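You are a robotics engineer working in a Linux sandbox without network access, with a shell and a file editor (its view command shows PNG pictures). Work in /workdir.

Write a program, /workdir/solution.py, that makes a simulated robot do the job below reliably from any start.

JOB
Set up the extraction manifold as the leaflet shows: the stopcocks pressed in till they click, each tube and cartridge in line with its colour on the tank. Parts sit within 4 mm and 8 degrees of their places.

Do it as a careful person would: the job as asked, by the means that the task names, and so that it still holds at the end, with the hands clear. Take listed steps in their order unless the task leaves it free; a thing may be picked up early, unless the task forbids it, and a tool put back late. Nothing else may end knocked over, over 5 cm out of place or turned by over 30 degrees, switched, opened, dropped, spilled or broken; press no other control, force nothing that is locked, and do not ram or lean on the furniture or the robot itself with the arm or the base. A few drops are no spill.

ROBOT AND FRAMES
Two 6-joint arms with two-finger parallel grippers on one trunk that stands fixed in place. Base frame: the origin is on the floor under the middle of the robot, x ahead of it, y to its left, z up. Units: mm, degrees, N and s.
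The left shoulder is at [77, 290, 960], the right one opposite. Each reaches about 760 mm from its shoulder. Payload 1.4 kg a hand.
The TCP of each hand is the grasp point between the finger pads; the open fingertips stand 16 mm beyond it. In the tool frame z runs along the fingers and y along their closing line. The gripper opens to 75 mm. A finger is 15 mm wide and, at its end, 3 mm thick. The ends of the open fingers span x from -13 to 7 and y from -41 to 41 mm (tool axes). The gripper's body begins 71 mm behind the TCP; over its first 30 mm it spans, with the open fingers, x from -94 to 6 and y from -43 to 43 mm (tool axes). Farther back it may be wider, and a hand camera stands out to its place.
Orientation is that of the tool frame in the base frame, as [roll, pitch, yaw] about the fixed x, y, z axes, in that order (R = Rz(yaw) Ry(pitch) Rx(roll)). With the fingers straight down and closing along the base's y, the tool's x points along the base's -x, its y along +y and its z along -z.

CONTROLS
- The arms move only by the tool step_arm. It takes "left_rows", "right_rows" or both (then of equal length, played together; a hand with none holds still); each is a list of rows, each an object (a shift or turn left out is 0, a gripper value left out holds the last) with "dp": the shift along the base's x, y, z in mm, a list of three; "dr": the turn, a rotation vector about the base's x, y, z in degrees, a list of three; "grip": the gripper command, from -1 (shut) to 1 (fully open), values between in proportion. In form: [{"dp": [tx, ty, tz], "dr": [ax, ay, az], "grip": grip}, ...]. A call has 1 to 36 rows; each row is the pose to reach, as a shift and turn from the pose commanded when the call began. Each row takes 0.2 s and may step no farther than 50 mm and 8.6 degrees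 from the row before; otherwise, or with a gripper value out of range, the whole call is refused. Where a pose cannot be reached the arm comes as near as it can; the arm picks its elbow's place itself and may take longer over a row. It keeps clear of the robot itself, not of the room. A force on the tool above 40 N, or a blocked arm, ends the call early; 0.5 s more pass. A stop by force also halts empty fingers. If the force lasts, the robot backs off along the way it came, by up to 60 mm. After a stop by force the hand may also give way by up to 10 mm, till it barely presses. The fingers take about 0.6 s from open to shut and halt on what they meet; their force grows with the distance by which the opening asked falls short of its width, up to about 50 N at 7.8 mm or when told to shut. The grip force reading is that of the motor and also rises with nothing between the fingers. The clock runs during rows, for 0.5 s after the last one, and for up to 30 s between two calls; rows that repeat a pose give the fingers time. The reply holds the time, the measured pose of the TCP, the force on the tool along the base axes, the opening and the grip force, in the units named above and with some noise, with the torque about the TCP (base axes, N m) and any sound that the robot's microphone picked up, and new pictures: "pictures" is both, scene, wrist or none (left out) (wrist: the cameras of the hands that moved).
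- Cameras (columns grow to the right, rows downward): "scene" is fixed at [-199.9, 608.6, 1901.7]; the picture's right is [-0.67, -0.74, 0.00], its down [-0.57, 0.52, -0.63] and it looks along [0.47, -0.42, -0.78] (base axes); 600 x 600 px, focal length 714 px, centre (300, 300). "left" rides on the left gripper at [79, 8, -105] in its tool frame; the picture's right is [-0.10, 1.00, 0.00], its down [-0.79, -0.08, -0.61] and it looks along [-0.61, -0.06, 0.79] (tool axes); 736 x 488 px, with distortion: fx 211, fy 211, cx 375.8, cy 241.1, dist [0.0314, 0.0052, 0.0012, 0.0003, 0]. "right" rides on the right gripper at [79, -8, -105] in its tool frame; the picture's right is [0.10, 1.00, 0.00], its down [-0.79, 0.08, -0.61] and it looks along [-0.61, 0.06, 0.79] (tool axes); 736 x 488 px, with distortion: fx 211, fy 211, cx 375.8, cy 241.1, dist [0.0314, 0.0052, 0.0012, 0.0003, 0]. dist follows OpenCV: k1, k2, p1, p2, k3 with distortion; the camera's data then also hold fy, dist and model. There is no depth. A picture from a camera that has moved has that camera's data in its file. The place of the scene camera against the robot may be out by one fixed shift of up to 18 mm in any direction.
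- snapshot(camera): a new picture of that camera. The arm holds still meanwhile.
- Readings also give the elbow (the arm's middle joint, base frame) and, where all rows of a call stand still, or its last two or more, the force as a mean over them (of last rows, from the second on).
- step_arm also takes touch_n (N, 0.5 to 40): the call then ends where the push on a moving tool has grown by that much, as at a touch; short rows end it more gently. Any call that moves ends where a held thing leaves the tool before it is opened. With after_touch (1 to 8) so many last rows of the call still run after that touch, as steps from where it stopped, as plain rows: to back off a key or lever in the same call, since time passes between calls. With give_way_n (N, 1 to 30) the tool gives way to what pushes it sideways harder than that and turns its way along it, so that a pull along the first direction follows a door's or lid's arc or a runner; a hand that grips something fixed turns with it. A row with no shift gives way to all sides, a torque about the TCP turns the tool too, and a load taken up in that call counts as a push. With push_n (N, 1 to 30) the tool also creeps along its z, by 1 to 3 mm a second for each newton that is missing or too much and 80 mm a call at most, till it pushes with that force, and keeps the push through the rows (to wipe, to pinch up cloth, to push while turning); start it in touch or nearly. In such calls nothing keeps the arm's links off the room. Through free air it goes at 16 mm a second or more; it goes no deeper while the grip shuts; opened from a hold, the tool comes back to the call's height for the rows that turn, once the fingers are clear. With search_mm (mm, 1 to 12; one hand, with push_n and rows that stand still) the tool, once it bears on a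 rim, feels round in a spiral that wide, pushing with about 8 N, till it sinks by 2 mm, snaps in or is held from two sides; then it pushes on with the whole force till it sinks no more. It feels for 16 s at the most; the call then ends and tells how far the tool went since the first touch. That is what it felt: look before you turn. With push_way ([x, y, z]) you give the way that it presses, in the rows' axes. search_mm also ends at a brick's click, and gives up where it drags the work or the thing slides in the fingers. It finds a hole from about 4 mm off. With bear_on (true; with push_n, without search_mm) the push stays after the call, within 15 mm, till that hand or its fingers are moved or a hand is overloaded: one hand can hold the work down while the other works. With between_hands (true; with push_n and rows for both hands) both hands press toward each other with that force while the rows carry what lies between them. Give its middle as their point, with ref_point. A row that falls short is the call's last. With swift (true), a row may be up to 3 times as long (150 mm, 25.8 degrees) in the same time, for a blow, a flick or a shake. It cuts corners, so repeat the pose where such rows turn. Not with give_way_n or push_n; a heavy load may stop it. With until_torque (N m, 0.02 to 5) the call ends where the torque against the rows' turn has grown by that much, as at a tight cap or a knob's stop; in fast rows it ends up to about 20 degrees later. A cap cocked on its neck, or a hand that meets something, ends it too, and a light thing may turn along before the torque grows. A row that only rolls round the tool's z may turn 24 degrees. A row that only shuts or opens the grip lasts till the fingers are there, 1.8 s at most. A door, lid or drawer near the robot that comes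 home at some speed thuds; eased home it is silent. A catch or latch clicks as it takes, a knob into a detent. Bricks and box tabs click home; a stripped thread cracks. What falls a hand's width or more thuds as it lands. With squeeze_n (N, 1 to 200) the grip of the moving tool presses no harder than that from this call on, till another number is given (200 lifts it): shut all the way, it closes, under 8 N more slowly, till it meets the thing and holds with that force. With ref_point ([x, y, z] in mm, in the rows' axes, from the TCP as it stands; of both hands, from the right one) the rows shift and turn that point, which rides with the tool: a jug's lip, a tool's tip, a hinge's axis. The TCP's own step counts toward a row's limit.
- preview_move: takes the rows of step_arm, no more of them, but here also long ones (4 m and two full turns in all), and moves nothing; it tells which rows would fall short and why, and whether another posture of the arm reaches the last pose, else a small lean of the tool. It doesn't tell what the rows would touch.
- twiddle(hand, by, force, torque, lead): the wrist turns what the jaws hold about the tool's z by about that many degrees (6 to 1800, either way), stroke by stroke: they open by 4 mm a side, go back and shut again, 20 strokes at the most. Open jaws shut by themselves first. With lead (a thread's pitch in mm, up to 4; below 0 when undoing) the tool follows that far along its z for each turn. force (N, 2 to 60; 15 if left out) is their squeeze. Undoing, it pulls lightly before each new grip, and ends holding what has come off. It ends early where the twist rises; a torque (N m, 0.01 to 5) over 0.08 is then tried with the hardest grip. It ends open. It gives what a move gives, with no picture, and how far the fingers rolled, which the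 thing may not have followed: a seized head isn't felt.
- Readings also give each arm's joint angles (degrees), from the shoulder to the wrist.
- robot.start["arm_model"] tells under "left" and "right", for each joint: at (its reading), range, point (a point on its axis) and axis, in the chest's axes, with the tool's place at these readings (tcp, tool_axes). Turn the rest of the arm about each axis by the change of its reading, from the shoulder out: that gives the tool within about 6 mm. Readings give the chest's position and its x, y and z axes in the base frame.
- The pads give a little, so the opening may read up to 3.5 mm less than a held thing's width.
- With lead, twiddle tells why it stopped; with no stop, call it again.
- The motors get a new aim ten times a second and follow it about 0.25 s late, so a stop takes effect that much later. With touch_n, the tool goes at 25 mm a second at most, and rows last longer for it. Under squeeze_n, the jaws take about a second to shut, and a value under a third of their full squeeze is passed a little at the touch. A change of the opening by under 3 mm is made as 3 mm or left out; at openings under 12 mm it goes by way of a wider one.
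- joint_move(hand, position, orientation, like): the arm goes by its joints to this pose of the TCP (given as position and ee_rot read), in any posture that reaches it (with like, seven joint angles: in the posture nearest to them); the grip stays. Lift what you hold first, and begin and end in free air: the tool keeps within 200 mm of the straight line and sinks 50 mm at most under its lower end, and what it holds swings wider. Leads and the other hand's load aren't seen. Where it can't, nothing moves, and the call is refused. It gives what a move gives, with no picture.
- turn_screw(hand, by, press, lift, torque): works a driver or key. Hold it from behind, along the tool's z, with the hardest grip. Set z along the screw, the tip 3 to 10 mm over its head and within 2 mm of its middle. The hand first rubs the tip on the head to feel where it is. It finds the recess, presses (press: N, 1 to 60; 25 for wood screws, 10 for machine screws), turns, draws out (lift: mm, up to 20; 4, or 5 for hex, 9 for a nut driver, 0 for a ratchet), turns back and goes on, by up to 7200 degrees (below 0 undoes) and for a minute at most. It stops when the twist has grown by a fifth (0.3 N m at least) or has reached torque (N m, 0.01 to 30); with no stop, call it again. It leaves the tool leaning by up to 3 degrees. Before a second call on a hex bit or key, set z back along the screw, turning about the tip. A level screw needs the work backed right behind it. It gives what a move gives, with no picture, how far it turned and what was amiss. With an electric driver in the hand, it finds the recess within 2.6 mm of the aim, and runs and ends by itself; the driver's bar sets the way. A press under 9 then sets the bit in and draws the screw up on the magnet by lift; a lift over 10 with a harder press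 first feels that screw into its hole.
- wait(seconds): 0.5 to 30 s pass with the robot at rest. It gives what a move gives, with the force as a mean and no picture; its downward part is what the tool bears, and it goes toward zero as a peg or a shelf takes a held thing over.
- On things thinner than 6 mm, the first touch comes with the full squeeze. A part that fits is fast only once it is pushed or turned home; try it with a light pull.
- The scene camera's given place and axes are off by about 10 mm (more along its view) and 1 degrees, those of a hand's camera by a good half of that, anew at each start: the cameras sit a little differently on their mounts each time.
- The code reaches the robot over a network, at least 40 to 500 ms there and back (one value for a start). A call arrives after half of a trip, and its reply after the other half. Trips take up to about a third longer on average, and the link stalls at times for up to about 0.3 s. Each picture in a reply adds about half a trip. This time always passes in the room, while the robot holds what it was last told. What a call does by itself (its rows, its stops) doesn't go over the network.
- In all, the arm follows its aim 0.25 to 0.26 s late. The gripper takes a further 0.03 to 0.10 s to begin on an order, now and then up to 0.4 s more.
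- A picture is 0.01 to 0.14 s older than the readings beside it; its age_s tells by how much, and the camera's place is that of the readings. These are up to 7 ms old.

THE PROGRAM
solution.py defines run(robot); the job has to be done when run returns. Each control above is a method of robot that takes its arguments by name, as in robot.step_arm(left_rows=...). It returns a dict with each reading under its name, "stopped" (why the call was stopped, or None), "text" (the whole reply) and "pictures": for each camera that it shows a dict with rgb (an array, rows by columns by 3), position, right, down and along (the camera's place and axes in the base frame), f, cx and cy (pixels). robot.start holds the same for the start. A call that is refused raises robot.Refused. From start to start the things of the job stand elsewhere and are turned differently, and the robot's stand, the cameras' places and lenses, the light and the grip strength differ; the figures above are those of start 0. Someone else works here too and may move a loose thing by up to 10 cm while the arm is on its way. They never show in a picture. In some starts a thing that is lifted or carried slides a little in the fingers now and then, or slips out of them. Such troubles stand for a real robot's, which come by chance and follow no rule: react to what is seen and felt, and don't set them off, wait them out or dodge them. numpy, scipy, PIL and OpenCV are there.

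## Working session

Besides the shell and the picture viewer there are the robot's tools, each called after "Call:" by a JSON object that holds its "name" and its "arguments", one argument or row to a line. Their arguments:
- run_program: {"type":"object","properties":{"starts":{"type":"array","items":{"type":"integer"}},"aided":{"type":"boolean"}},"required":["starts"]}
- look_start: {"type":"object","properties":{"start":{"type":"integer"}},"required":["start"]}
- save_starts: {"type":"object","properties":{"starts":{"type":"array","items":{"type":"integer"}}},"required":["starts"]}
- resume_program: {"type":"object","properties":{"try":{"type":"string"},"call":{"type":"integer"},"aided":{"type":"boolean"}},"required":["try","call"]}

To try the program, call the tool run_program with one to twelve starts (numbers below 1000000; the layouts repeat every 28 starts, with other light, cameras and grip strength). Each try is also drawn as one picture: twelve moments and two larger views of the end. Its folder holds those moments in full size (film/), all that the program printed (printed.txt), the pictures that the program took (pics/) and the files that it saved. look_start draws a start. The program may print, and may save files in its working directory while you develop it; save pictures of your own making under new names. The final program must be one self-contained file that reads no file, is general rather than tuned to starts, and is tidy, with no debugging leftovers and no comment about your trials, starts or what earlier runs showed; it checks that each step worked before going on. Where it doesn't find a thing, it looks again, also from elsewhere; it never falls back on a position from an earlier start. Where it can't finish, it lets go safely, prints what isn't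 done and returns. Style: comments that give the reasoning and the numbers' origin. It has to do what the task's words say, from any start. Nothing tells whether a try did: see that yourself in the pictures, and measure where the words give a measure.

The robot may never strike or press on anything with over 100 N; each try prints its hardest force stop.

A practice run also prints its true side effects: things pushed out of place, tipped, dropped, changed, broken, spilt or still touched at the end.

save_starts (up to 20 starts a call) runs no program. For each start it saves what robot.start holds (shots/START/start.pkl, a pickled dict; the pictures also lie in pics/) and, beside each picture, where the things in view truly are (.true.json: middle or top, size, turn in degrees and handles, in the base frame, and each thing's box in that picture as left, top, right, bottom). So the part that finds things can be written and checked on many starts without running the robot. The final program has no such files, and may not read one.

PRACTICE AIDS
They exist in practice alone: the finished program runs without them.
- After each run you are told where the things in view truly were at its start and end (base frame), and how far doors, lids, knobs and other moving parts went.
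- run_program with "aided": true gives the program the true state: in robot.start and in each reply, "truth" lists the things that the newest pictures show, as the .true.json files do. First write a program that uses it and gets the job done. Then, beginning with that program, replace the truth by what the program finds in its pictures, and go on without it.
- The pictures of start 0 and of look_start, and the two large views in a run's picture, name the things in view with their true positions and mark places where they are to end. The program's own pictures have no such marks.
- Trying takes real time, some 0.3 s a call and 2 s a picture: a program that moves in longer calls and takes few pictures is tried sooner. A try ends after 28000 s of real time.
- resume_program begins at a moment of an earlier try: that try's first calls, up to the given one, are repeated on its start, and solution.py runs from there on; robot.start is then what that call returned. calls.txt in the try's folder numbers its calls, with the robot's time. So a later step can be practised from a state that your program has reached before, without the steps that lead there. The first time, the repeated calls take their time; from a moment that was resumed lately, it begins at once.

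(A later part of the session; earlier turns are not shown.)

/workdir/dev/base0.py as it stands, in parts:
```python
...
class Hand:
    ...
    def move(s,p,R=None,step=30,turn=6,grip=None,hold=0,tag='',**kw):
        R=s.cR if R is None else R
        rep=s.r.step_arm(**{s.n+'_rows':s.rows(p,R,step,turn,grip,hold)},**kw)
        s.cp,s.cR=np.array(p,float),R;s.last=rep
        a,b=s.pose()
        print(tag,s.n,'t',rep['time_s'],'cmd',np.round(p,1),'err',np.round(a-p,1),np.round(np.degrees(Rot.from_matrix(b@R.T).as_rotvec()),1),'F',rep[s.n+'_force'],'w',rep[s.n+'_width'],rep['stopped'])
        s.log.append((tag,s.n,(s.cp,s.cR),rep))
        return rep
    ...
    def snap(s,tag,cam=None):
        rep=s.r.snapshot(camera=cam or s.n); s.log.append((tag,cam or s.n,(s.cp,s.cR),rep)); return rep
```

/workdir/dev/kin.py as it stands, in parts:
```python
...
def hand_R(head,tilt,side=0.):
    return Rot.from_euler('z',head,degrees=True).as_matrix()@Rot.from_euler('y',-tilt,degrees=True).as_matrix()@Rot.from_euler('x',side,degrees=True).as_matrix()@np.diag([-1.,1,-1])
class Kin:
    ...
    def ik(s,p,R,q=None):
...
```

```bash
cd /workdir; ls runs/003_start0 runs/003_start0/pics | head -60; cat runs/003_start0/calls.txt | head -8; python3 -c "
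import pickle
log=pickle.load(open('runs/003_start0/log.pkl','rb'))
for tag,h,c,rep in log:
    if rep['pictures']:
        print(tag,[ (t['name'][-5:],t['centre']) for t in rep['truth'] if 'lid' in t['name'] or 'stop' in t['name']])
print(log[1][3].keys()); print(log[1][3]['truth'][:2]); print(log[1][3]['text'])
"
cat > dev/sheet.py <<'EOF'
import cv2,numpy as np
def sheet(ims,path,cols=2,labels=None):
    h=max(i.shape[0] for i in ims);w=max(i.shape[1] for i in ims)
    rows=(len(ims)+cols-1)//cols
    W=np.zeros((rows*h,cols*w,3),np.uint8)
    for k,i in enumerate(ims):
        if i.ndim==2: i=np.dstack([i]*3)
        i=np.ascontiguousarray(i)
        if labels: cv2.putText(i,str(labels[k]),(4,18),0,0.6,(255,0,255),2)
        W[k//cols*h:k//cols*h+i.shape[0],k%cols*w:k%cols*w+i.shape[1]]=i
    cv2.imwrite(path,W[...,::-1])
def zoom(i,box,k): return cv2.resize(i[box[1]:box[3],box[0]:box[2]],None,fx=k,fy=k,interpolation=cv2.INTER_CUBIC)
EOF
python3 -c "
import pickle,sys
sys.path.insert(0,'dev')
from sheet import *
log=pickle.load(open('runs/003_start0/log.pkl','rb'))
P={tag:rep['pictures'][h]['rgb'][::-1,::-1] for tag,h,c,rep in log if rep['pictures']}
for k,l in enumerate([['r1','r2','r3','r4','r6','r7'],['l1','l2','l3','l4','l6','l7']]):
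    sheet([P[t] for t in l],f'tmp/s{k}.png',2,l)
"
```

```text
runs/003_start0:
calls.txt
film
film.png
log.pkl
pics
printed.txt
solution.py

runs/003_start0/pics:
000_left.json
000_left.png
000_right.json
000_right.png
000_scene.json
000_scene.png
002_right.json
002_right.png
004_right.json
004_right.png
007_right.json
007_right.png
009_right.json
009_right.png
012_right.json
012_right.png
014_right.json
014_right.png
017_right.json
017_right.png
019_right.json
019_right.png
022_left.json
022_left.png
024_left.json
024_left.png
027_left.json
027_left.png
029_left.json
029_left.png
032_left.json
032_left.png
034_left.json
034_left.png
037_left.json
037_left.png
039_left.json
039_left.png
042_left.json
042_left.png
044_left.json
044_left.png
046_left.json
046_left.png
049_left.json
049_left.png
1 2.5 s step_arm
2 2.8 s snapshot
3 4.7 s step_arm
4 5.0 s snapshot
5 6.9 s step_arm
6 7.2 s snapshot
7 9.7 s step_arm
8 10.0 s snapshot
r1 [('d lid', [428.0, 374.0, 780.0]), ('pcock', [382.0, -175.0, 768.0])]
r2 [('d lid', [428.0, 374.0, 780.0]), ('pcock', [382.0, -175.0, 768.0])]
r3 [('d lid', [428.0, 374.0, 780.0]), ('pcock', [382.0, -175.0, 768.0])]
r4 [('d lid', [428.0, 374.0, 780.0]), ('pcock', [382.0, -175.0, 768.0])]
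r5 [('d lid', [428.0, 374.0, 780.0]), ('pcock', [382.0, -175.0, 768.0])]
r6 [('d lid', [428.0, 374.0, 780.0]), ('pcock', [382.0, -175.0, 768.0])]
r7 [('d lid', [428.0, 374.0, 780.0]), ('pcock', [382.0, -175.0, 768.0])]
r8 [('d lid', [428.0, 374.0, 780.0]), ('pcock', [382.0, -175.0, 768.0])]
l1 [('d lid', [428.0, 374.0, 780.0]), ('pcock', [382.0, -175.0, 768.0])]
l2 [('d lid', [480.0, 360.0, 780.0]), ('pcock', [382.0, -175.0, 768.0])]
l3 [('d lid', [480.0, 360.0, 780.0]), ('pcock', [382.0, -175.0, 768.0])]
l4 [('d lid', [480.0, 360.0, 780.0]), ('pcock', [382.0, -175.0, 768.0])]
l5 [('d lid', [480.0, 360.0, 780.0]), ('pcock', [382.0, -175.0, 768.0])]
l6 [('d lid', [480.0, 360.0, 780.0]), ('pcock', [382.0, -175.0, 768.0])]
l7 [('d lid', [480.0, 360.0, 780.0]), ('pcock', [382.0, -175.0, 768.0])]
l8 [('d lid', [480.0, 360.0, 780.0]), ('pcock', [382.0, -175.0, 768.0])]
l9 [('d lid', [480.0, 360.0, 780.0]), ('pcock', [382.0, -175.0, 768.0])]
l10 [('d lid', [480.0, 360.0, 780.0]), ('pcock', [382.0, -175.0, 768.0])]
l11 [('d lid', [480.0, 360.0, 780.0]), ('pcock', [382.0, -175.0, 768.0])]
l12 [('d lid', [480.0, 360.0, 780.0]), ('pcock', [382.0, -175.0, 768.0])]
dict_keys(['stopped', 'text', 'taken', 'truth', 'pictures'])
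[{'name': 'manifold tank', 'centre': [533.0, 38.0, 802.0], 'size': [260.0, 110.0, 125.0], 'yaw': -81.0, 'tilt': 0, 'foot_top_z': [740.0, 865.0]}, {'name': 'manifold rack', 'centre': [570.0, -256.0, 803.0], 'size': [219.0, 65.0, 110.0], 'yaw': -84.0, 'tilt': 0, 'foot_top_z': [748.0, 858.0]}]
taken
```

View /workdir/tmp/s0.png

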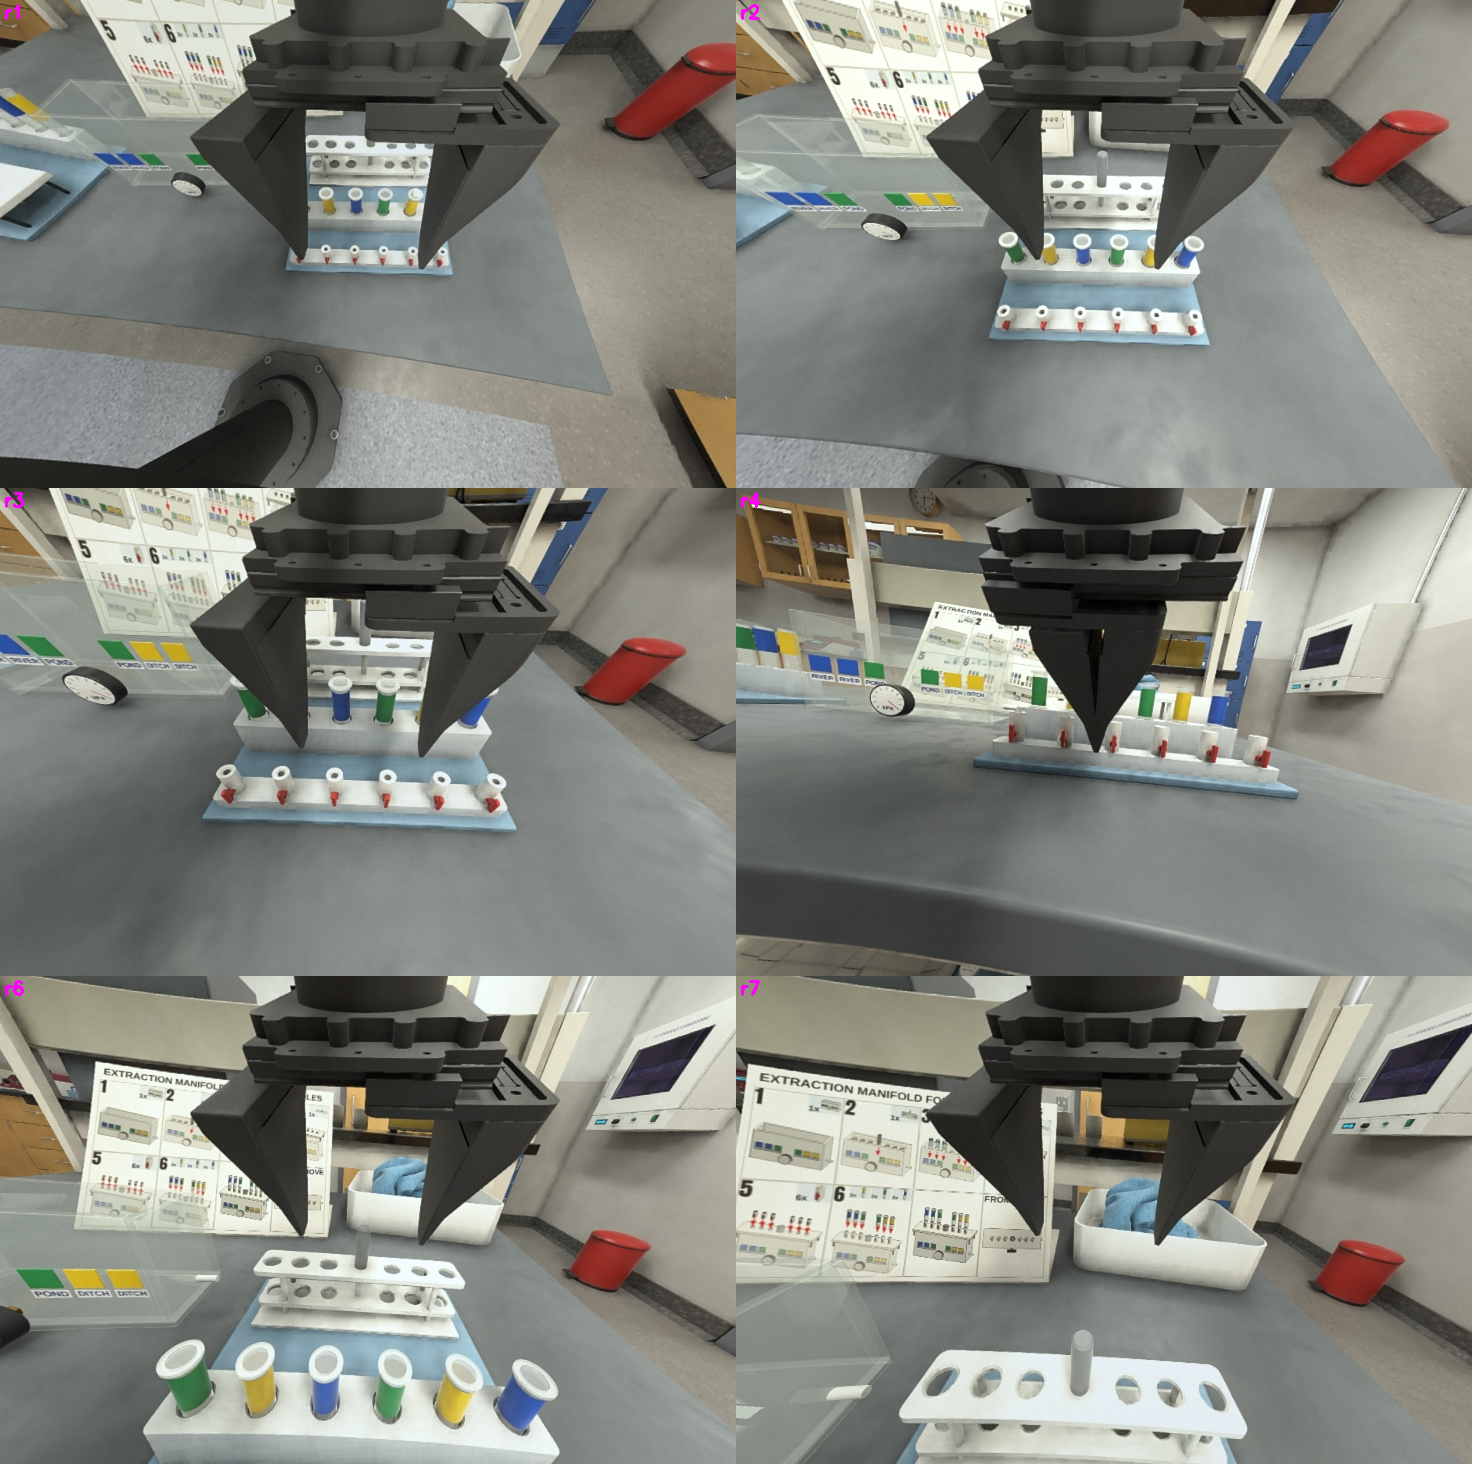

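View /workdir/tmp/s1.png

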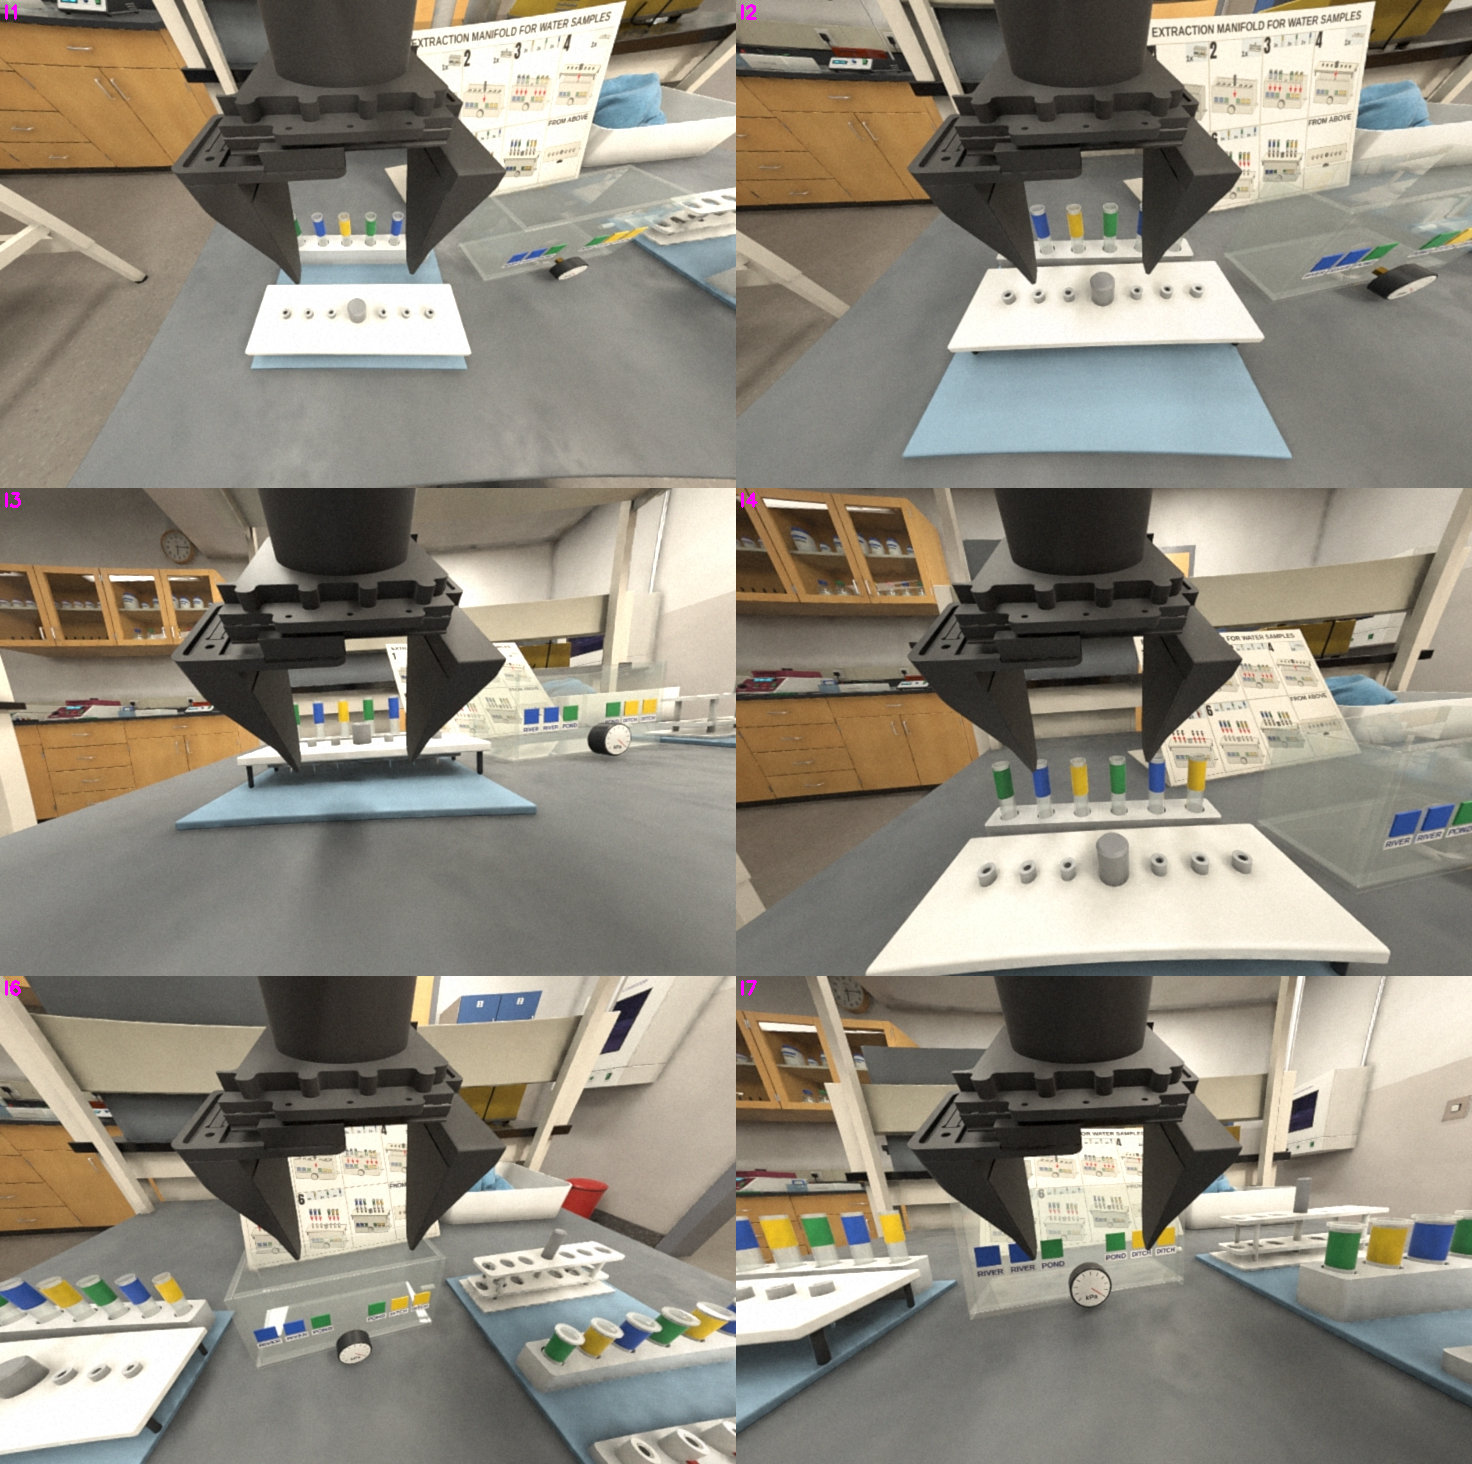

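```bash
cd /workdir; python3 -c "
import pickle,sys
sys.path.insert(0,'dev')
from sheet import *
log=pickle.load(open('runs/003_start0/log.pkl','rb'))
P={tag:rep['pictures'][h]['rgb'][::-1,::-1] for tag,h,c,rep in log if rep['pictures']}
sheet([P['l10'],P['l11'],zoom(P['r3'],(190,170,435,333),3),zoom(P['r4'],(370,180,554,302),4),zoom(P['r7'],(150,325,395,488),3),zoom(P['l3'],(220,200,404,322),4)],'tmp/s0.png',2)
"
```

```text
(no output)
```

View /workdir/tmp/s0.png

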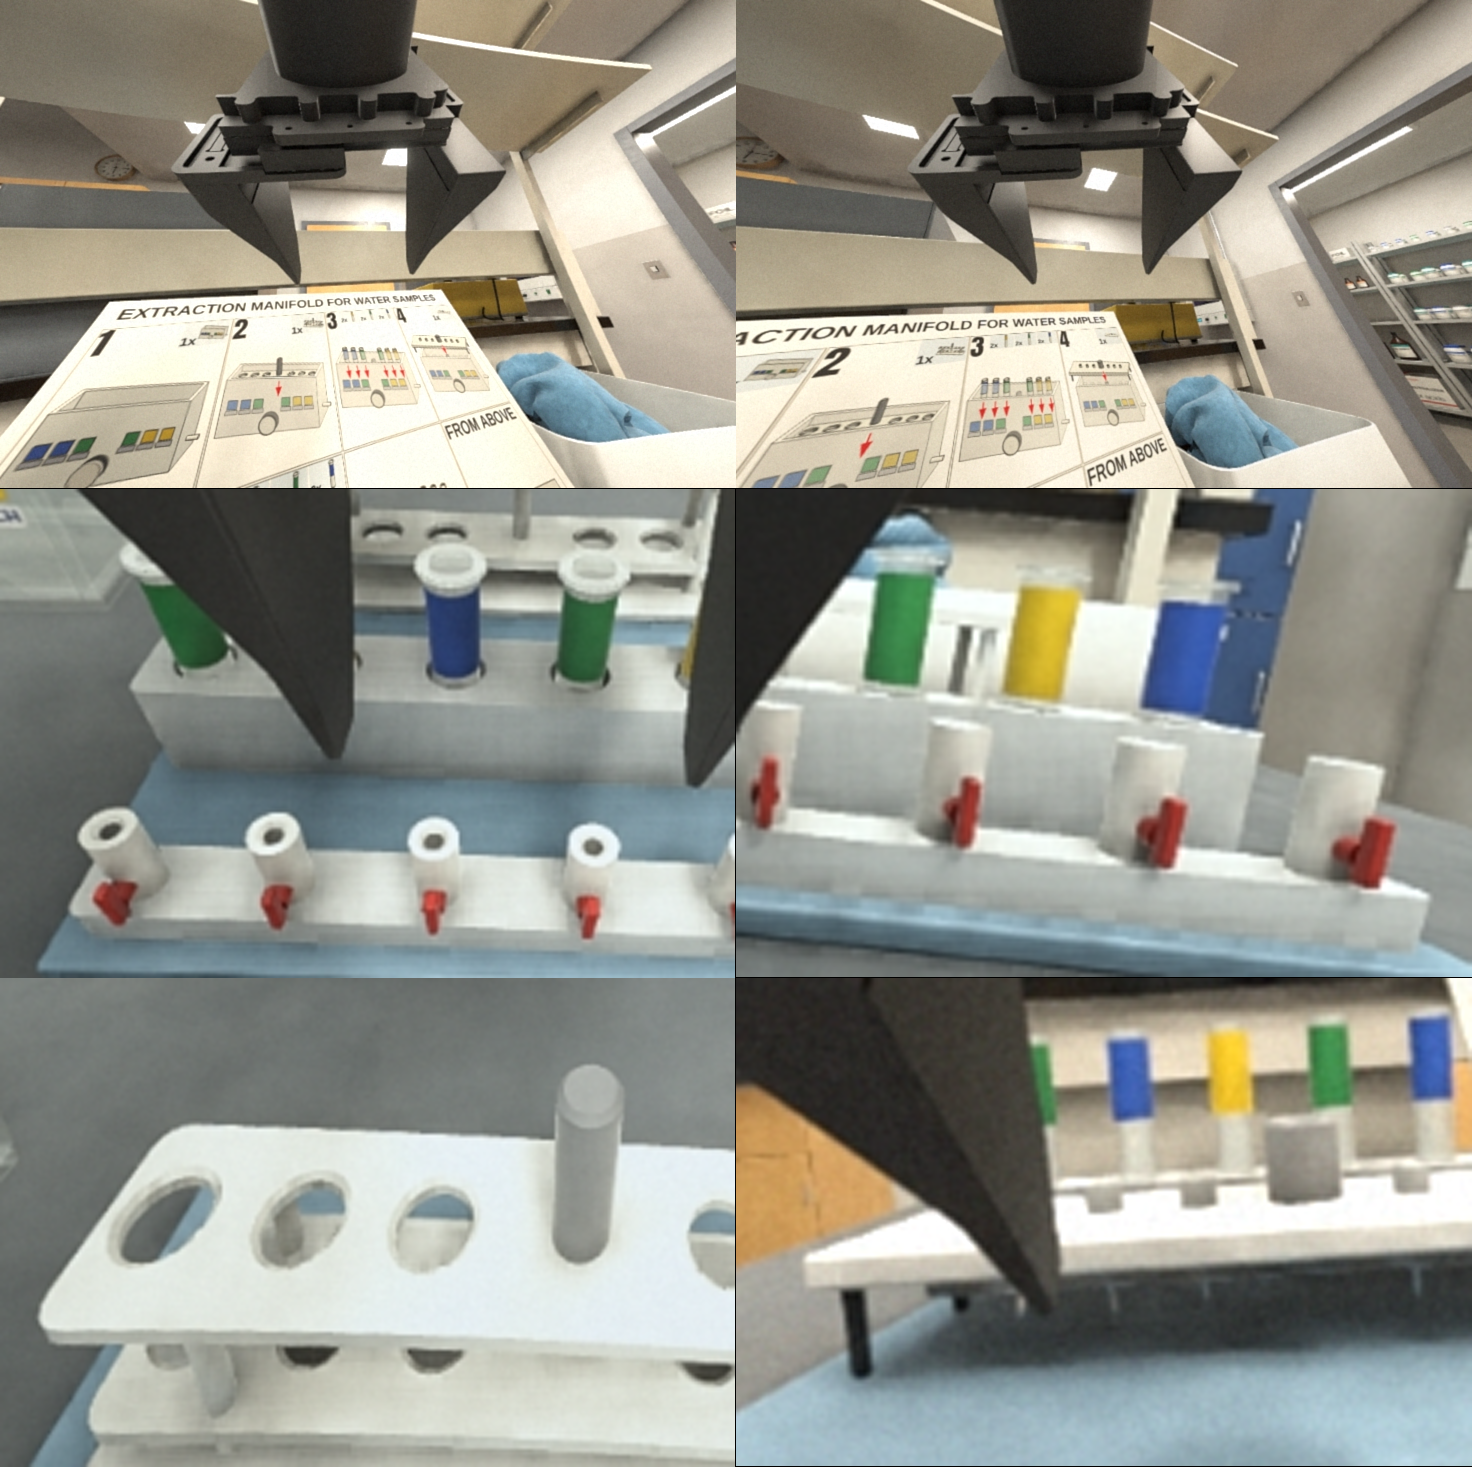

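```bash
cd /workdir; cat > dev/ex2.py <<'EOF'
def run(robot):
    log=[];t0=time.time()
    L=Hand(robot,'left',log);Rr=Hand(robot,'right',log)
    log.append(('start','',None,robot.start))
    n=[0]
    def look(h,p,head,tilt,side=0,grip=None,both=False):
        n[0]+=1;tag=h.n[0]+str(n[0])
        R=hand_R(head,tilt,side)
        q,e=h.k.ik(np.array(p,float),R)
        if e>1: print('unreachable',tag,p,head,tilt);return
        h.move(np.array(p,float),R,tag=tag,grip=grip,hold=2)
        h.snap(tag)
        if both: h.snap(tag+'o','left' if h.n=='right' else 'right')
    try:
        look(L,(330,400,1000),10,0)
        for a in [((380,-270,900),0,0),((420,-300,880),-20,10),((400,-220,860),25,15),((440,-260,860),0,-5),((470,-330,900),-30,5),((470,-200,900),35,10),
                  ((400,-200,815),20,45),((400,-330,815),-15,45),((450,-260,860),0,45),((520,-260,900),0,15),((570,-250,900),20,30),((570,-300,900),-25,30),((600,-260,900),0,20),((560,-256,890),0,50),((570,-256,980),0,45),
                  ((540,-100,980),15,45),((533,38,980),9,50),((533,38,930),30,50),((533,38,900),9,45),((520,110,920),35,60),((545,-40,920),35,60),((520,110,980),35,65),((450,0,900),30,25),((440,-40,850),20,35),((480,-30,930),60,20),((400,-100,1000),40,0),((430,30,800),9,50),((400,-60,900),30,30),((450,-60,1000),0,45)]:
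            look(Rr,*a)
        # the hands look at each other
        look(L,(450,130,1060),-90,45,both=True)
        look(Rr,(450,-60,1000),0,45,grip=-1,both=True)
        look(Rr,(450,-60,1000),30,45,grip=-0.5,both=True)
        look(L,(480,100,1040),-70,45,grip=-0.5,both=True)
        look(Rr,(450,-60,1000),60,45,grip=1,both=True)
        look(L,(450,130,1060),-45,45,grip=1,both=True)
        look(Rr,(330,-400,1000),-10,0)
        for a in [((400,370,950),0,0),((450,370,880),0,10),((450,300,880),-30,10),((450,440,880),30,10),((430,370,850),0,45),((520,370,900),0,15),((550,300,890),-10,45),((560,450,890),10,45),((600,380,900),0,25),((560,400,960),0,45),((540,200,960),-10,45),
                  ((533,38,960),9,48),((533,38,900),-20,45),((545,-50,920),-20,48),((520,130,900),-20,45),((520,130,950),-50,40),((500,180,930),-70,45),((480,100,930),-50,20),((450,40,900),-20,25),((430,60,830),-10,40),((430,60,790),0,50),((450,100,950),-20,20),((650,100,950),0,48),((660,20,930),-10,48),((660,60,900),-10,55),((500,150,1000),-20,40),((330,370,900),0,30),((340,370,775),0,45),((340,300,775),25,47),((330,370,950),0,10)]:
            look(L,*a)
    finally:
        print('real',time.time()-t0)
        pickle.dump(log,open('log.pkl','wb'))
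EOF
cat dev/kin.py dev/base0.py dev/ex2.py > solution.py
```

```text
(no output)
```

Call:
{"name": "run_program", "arguments": {
  "starts": [0,6],
  "aided": true
}}

```text
start 0: the program ran to its end; ended at 189 s after 136 calls; force stops 0; side effects: none; picture: runs/004_start0/film.png
truly, at the start (base frame, mm): manifold tank middle [533.0, 38.0, 802.0], turned -81.0 degrees; manifold rack middle [570.0, -256.0, 803.0], turned -84.0 degrees; manifold lid middle [428.0, 374.0, 780.0], turned -95.0 degrees; collection tube middle [548.0, 304.0, 798.0], turned -95.0 degrees; collection tube middle [557.0, 424.0, 798.0], turned -95.0 degrees; collection tube middle [560.0, 464.0, 798.0], turned -95.0 degrees; collection tube middle [551.0, 344.0, 798.0], turned -95.0 degrees; collection tube middle [544.0, 264.0, 798.0], turned -95.0 degrees; collection tube middle [554.0, 384.0, 798.0], turned -95.0 degrees; extraction cartridge middle [459.0, -247.0, 785.0], turned -84.0 degrees; extraction cartridge middle [471.0, -367.0, 785.0], turned -84.0 degrees; extraction cartridge middle [463.0, -287.0, 785.0], turned -84.0 degrees; extraction cartridge middle [450.0, -168.0, 785.0], turned -84.0 degrees; extraction cartridge middle [454.0, -208.0, 785.0], turned -84.0 degrees; extraction cartridge middle [467.0, -327.0, 785.0], turned -84.0 degrees; stopcock middle [382.0, -175.0, 768.0], turned -84.0 degrees
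truly, at the end (base frame, mm): manifold tank middle [533.0, 38.0, 802.0], turned -81.0 degrees; manifold rack middle [570.0, -256.0, 803.0], turned -84.0 degrees; manifold lid middle [484.0, 349.0, 777.0], turned -94.0 degrees; collection tube middle [548.0, 304.0, 798.0], turned -95.0 degrees; collection tube middle [557.0, 424.0, 798.0], turned -95.0 degrees; collection tube middle [560.0, 464.0, 798.0], turned -95.0 degrees; collection tube middle [551.0, 344.0, 798.0], turned -95.0 degrees; collection tube middle [544.0, 264.0, 798.0], turned -95.0 degrees; collection tube middle [554.0, 384.0, 798.0], turned -95.0 degrees; extraction cartridge middle [459.0, -247.0, 785.0], turned -84.0 degrees; extraction cartridge middle [471.0, -367.0, 785.0], turned -84.0 degrees; extraction cartridge middle [463.0, -287.0, 785.0], turned -84.0 degrees; extraction cartridge middle [450.0, -168.0, 785.0], turned -84.0 degrees; extraction cartridge middle [454.0, -208.0, 785.0], turned -84.0 degrees; extraction cartridge middle [467.0, -327.0, 785.0], turned -84.0 degrees; stopcock middle [382.0, -175.0, 768.0], turned -84.0 degrees
28.3 cmd [550. 300. 890.] err [-2.  -0.4 -1.5] [0.1 0.4 0.1] F [3.0, 0.6, -0.2] w 74.6 None
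l45 left t 131.1 cmd [560. 450. 890.] err [-0.9  1.5  0.1] [ 0.3 -0.5 -0.3] F [-0.6, -0.8, 0.8] w 74.6 None
l46 left t 133.6 cmd [600. 380. 900.] err [-0.4 -0.6  1.8] [-0.5 -0.3  0.3] F [-4.9, -0.6, -0.3] w 74.6 None
l47 left t 136.0 cmd [560. 400. 960.] err [-1.7 -1.1 -1.7] [-0.1  0.5  0.1] F [2.8, 0.2, 0.1] w 74.6 None
l48 left t 139.0 cmd [540. 200. 960.] err [-1.  -0.7  1.2] [-0.1  0.  -0.4] F [0.8, 0.4, 0.4] w 74.6 None
l49 left t 141.8 cmd [533.  38. 960.] err [ 0.1 -0.9  1.5] [-0.3 -0.4 -0.4] F [-2.9, 1.7, -0.4] w 74.6 None
l50 left t 144.4 cmd [533.  38. 900.] err [-0.7 -1.1  0.2] [-0.  -0.2  0.3] F [-0.2, 0.2, 2.1] w 74.6 None
l51 left t 146.9 cmd [545. -50. 920.] err [-0.5 -0.7  1.7] [-0.3 -0.3 -0.2] F [-3.5, 2.3, -1.0] w 74.6 None
l52 left t 149.9 cmd [520. 130. 900.] err [-0.4  0.8 -1. ] [0.1 0.3 0.7] F [2.7, -0.8, -0.3] w 74.6 None
l53 left t 152.7 cmd [520. 130. 950.] err [-0.6 -0.5  0.4] [-0.2 -0.3  0.4] F [-3.5, 0.9, -0.8] w 74.6 None
l54 left t 155.2 cmd [500. 180. 930.] err [0.8 0.2 2. ] [ 0.2 -0.4  0.5] F [-0.7, -1.4, 0.6] w 74.6 None
l55 left t 158.0 cmd [480. 100. 930.] err [-0.3 -1.5  1.3] [-0.3 -0.5 -0.3] F [-3.7, 1.5, -1.1] w 74.6 None
l56 left t 160.8 cmd [450.  40. 900.] err [-0.2 -0.4  0. ] [ 0.2  0.3 -0.4] F [-1.1, 0.8, 0.6] w 74.6 None
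l57 left t 163.2 cmd [430.  60. 830.] err [ 0.1 -0.6 -0.9] [ 0.1  0.3 -0.5] F [1.5, -1.0, -0.3] w 74.6 None
l58 left t 165.4 cmd [430.  60. 790.] err [0.  0.1 0.7] [ 0.1  0.2 -0.5] F [0.1, -1.0, -0.5] w 74.6 None
l59 left t 168.2 cmd [450. 100. 950.] err [0.3 1.  1.2] [ 0.  -0.4  0.3] F [-2.8, 1.2, -0.9] w 74.6 None
l60 left t 171.2 cmd [650. 100. 950.] err [-1.9 -0.2 -2.2] [ 0.1  0.4 -0.3] F [3.1, -1.6, 0.1] w 74.6 None
unreachable l61 (660, 20, 930) -10 48
l62 left t 173.5 cmd [660.  60. 900.] err [-0.8  2.1  1.9] [-0.1 -0.1  0.3] F [0.0, 0.2, 0.5] w 74.6 None
l63 left t 176.5 cmd [ 500.  150. 1000.] err [ 1.6  0.7 -1.4] [ 0.  -0.3  0.5] F [1.7, -1.7, 0.7] w 74.6 None
l64 left t 180.1 cmd [330. 370. 900.] err [ 0.8  0.  -0.4] [0.2 0.4 0.2] F [1.4, 0.4, 0.4] w 74.6 None
l65 left t 182.7 cmd [340. 370. 775.] err [0.6 0.6 0.6] [0.4 0.3 0.2] F [0.5, -0.3, 1.3] w 74.6 None
l66 left t 185.4 cmd [340. 300. 775.] err [ 1.8 -0.5  1. ] [ 0.  -0.4 -0.3] F [-1.2, 0.7, 0.7] w 74.6 None
l67 left t 188.6 cmd [330. 370. 950.] err [ 0.4  0.3 -0.8] [ 0.2 -0.2  0.3] F [-2.2, -0.4, -0.5] w 74.6 None
real 165.52076125144958

start 6: the program ran to its end; ended at 163 s after 136 calls; force stops 0; side effects: none; picture: runs/004_start6/film.png
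truly, at the start (base frame, mm): manifold tank middle [557.0, 50.0, 802.0], turned -94.0 degrees; manifold rack middle [574.0, -281.0, 803.0], turned -91.0 degrees; manifold lid middle [414.0, 354.0, 780.0], turned -88.0 degrees; collection tube middle [540.0, 297.0, 798.0], turned -88.0 degrees; collection tube middle [537.0, 417.0, 798.0], turned -88.0 degrees; collection tube middle [536.0, 457.0, 798.0], turned -88.0 degrees; collection tube middle [539.0, 337.0, 798.0], turned -88.0 degrees; collection tube middle [542.0, 257.0, 798.0], turned -88.0 degrees; collection tube middle [538.0, 377.0, 798.0], turned -88.0 degrees; extraction cartridge middle [465.0, -259.0, 785.0], turned -91.0 degrees; extraction cartridge middle [462.0, -379.0, 785.0], turned -91.0 degrees; extraction cartridge middle [464.0, -299.0, 785.0], turned -91.0 degrees; extraction cartridge middle [467.0, -179.0, 785.0], turned -91.0 degrees; extraction cartridge middle [466.0, -219.0, 785.0], turned -91.0 degrees; extraction cartridge middle [463.0, -339.0, 785.0], turned -91.0 degrees; stopcock middle [398.0, -177.0, 768.0], turned -91.0 degrees
truly, at the end (base frame, mm): manifold tank middle [557.0, 50.0, 802.0], turned -94.0 degrees; manifold rack middle [574.0, -281.0, 803.0], turned -91.0 degrees; manifold lid middle [415.0, 354.0, 780.0], turned -88.0 degrees; collection tube middle [540.0, 297.0, 798.0], turned -88.0 degrees; collection tube middle [537.0, 417.0, 798.0], turned -88.0 degrees; collection tube middle [536.0, 457.0, 798.0], turned -88.0 degrees; collection tube middle [539.0, 337.0, 798.0], turned -88.0 degrees; collection tube middle [542.0, 257.0, 798.0], turned -88.0 degrees; collection tube middle [538.0, 377.0, 798.0], turned -88.0 degrees; extraction cartridge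 middle [465.0, -259.0, 785.0], turned -91.0 degrees; extraction cartridge middle [462.0, -379.0, 785.0], turned -91.0 degrees; extraction cartridge middle [464.0, -299.0, 785.0], turned -91.0 degrees; extraction cartridge middle [467.0, -179.0, 785.0], turned -91.0 degrees; extraction cartridge middle [466.0, -219.0, 785.0], turned -91.0 degrees; extraction cartridge middle [463.0, -339.0, 785.0], turned -91.0 degrees; stopcock middle [398.0, -177.0, 768.0], turned -91.0 degrees
11.0 cmd [550. 300. 890.] err [-1.6  1.5 -1.2] [0.2 0.8 0.3] F [2.6, -0.4, -0.7] w 75.0 None
l45 left t 113.5 cmd [560. 450. 890.] err [0.  0.  0.5] [ 0.2 -0.2 -0.2] F [-0.9, -0.2, 0.4] w 75.0 None
l46 left t 115.5 cmd [600. 380. 900.] err [1.5 0.4 2.2] [-0.2 -0.4  0.1] F [-3.6, -0.7, 0.2] w 75.0 None
l47 left t 117.6 cmd [560. 400. 960.] err [-1.8  0.7 -1.1] [0.1 0.4 0.3] F [3.4, 0.9, 1.4] w 75.0 None
l48 left t 120.2 cmd [540. 200. 960.] err [-1.3 -0.6  0. ] [-0.   0.3 -0.5] F [-2.6, 0.4, 0.3] w 75.0 None
l49 left t 122.7 cmd [533.  38. 960.] err [-0.2 -0.8  0.2] [-0.1 -0.1 -0.3] F [-4.1, 4.0, -1.3] w 75.0 None
l50 left t 125.0 cmd [533.  38. 900.] err [-0.8  0.8  0.9] [ 0.2 -0.1  0.2] F [-0.2, -0.6, 0.8] w 75.0 None
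l51 left t 127.0 cmd [545. -50. 920.] err [0.7 0.3 1.5] [-0.3  0.1 -0.3] F [-2.6, 3.6, -0.1] w 75.0 None
l52 left t 129.6 cmd [520. 130. 900.] err [ 0.1  2.  -3.6] [0.1 0.3 0.6] F [1.4, -0.7, -0.7] w 75.0 None
l53 left t 132.1 cmd [520. 130. 950.] err [0.2 0.6 0.4] [-0.1 -0.2  0.3] F [-2.8, -0.2, -1.5] w 75.0 None
l54 left t 134.1 cmd [500. 180. 930.] err [0.9 1.6 0.4] [ 0.  -0.1  0.3] F [-3.6, -0.1, -0.9] w 75.0 None
l55 left t 136.6 cmd [480. 100. 930.] err [ 1.6 -1.9  0.6] [-0.2 -0.2 -0.4] F [-4.4, 1.5, -0.6] w 75.0 None
l56 left t 139.0 cmd [450.  40. 900.] err [-0.3  0.4 -1. ] [ 0.1  0.2 -0.3] F [2.3, -1.5, 1.0] w 75.0 None
l57 left t 141.1 cmd [430.  60. 830.] err [-1.5  2.6 -1.9] [ 0.1  0.4 -0.5] F [2.6, -0.9, -1.4] w 75.0 None
l58 left t 142.9 cmd [430.  60. 790.] err [-2.4  0.4  0.8] [ 0.3  0.4 -0.4] F [0.4, -0.7, 0.9] w 75.0 None
l59 left t 145.4 cmd [450. 100. 950.] err [-0.8 -0.6 -1.6] [ 0.2 -0.1  0.4] F [1.9, -1.2, 0.8] w 75.0 None
l60 left t 148.0 cmd [650. 100. 950.] err [ 0.4 -1.8  1. ] [-0.1 -0.2 -0.4] F [-5.2, 1.6, -0.5] w 75.0 None
unreachable l61 (660, 20, 930) -10 48
l62 left t 149.9 cmd [660.  60. 900.] err [-1.4  0.9  1.5] [-0.1  0.   0.7] F [1.6, -0.8, 0.2] w 75.0 None
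l63 left t 152.5 cmd [ 500.  150. 1000.] err [ 2.8  0.2 -0.8] [-0.2 -0.5  0.2] F [2.6, -1.2, 0.2] w 75.0 None
l64 left t 155.7 cmd [330. 370. 900.] err [-2.1 -0.3  0.2] [-0.1  0.3  0.2] F [1.7, 0.1, -0.2] w 75.0 None
l65 left t 158.0 cmd [340. 370. 775.] err [0.2 0.1 0.3] [ 0.6  0.2 -0.1] F [0.1, -1.0, 2.3] w 75.0 None
l66 left t 160.2 cmd [340. 300. 775.] err [-0.1 -1.   0.8] [ 0.1 -0.3 -0.5] F [-0.8, 1.3, 1.0] w 75.0 None
l67 left t 163.1 cmd [330. 370. 950.] err [ 0.2  1.5 -0.2] [ 0.4 -0.1  0.4] F [0.1, -0.6, 0.5] w 75.0 None
real 152.12444686889648
```

```bash
cd /workdir; ls runs; df -h . | tail -1; du -sh runs
```

```text
003_start0
004_start0
004_start6
/dev/vda        252G  1.8G   80G   3% /
272M	runs
```

```bash
cd /workdir; cat > dev/load.py <<'EOF'
import pickle,sys,numpy as np
from scipy.spatial.transform import Rotation as Rot
def load_views(path):
    log=pickle.load(open(path,'rb'));V=[];last=log[0][3];start=log[0][3]
    for tag,h,c,rep in log[1:]:
        if 'left_position' in rep: last=rep
        for cam,p in rep['pictures'].items():
            V.append(dict(tag=tag,cam=cam,pic=p,read=last,truth=rep.get('truth'),cmd=c))
    return start,V
EOF
python3 -c "
import sys
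sys.path.insert(0,'dev')
from sheet import *
from load import *
s,V=load_views('runs/004_start0/log.pkl')
P={v['tag']:v['pic']['rgb'][::-1,::-1] for v in V}
print([(v['tag'],[t['centre'] for t in v['truth'] if 'lid' in t['name']]) for v in V][36:48])
l=['l31','r33o','r35o','l62','l65','r18']
sheet([P[t] for t in l],'tmp/s0.png',2,l)
"
```

```text
[('l34o', [[428.0, 374.0, 780.0]]), ('r35', [[428.0, 374.0, 780.0]]), ('r35o', [[428.0, 374.0, 780.0]]), ('l36', [[428.0, 374.0, 780.0]]), ('l36o', [[428.0, 374.0, 780.0]]), ('r37', [[428.0, 374.0, 780.0]]), ('l38', [[428.0, 374.0, 780.0]]), ('l39', [[428.0, 374.0, 780.0]]), ('l40', [[428.0, 374.0, 780.0]]), ('l41', [[428.0, 374.0, 780.0]]), ('l42', [[484.0, 349.0, 777.0]]), ('l43', [[484.0, 349.0, 777.0]])]
```

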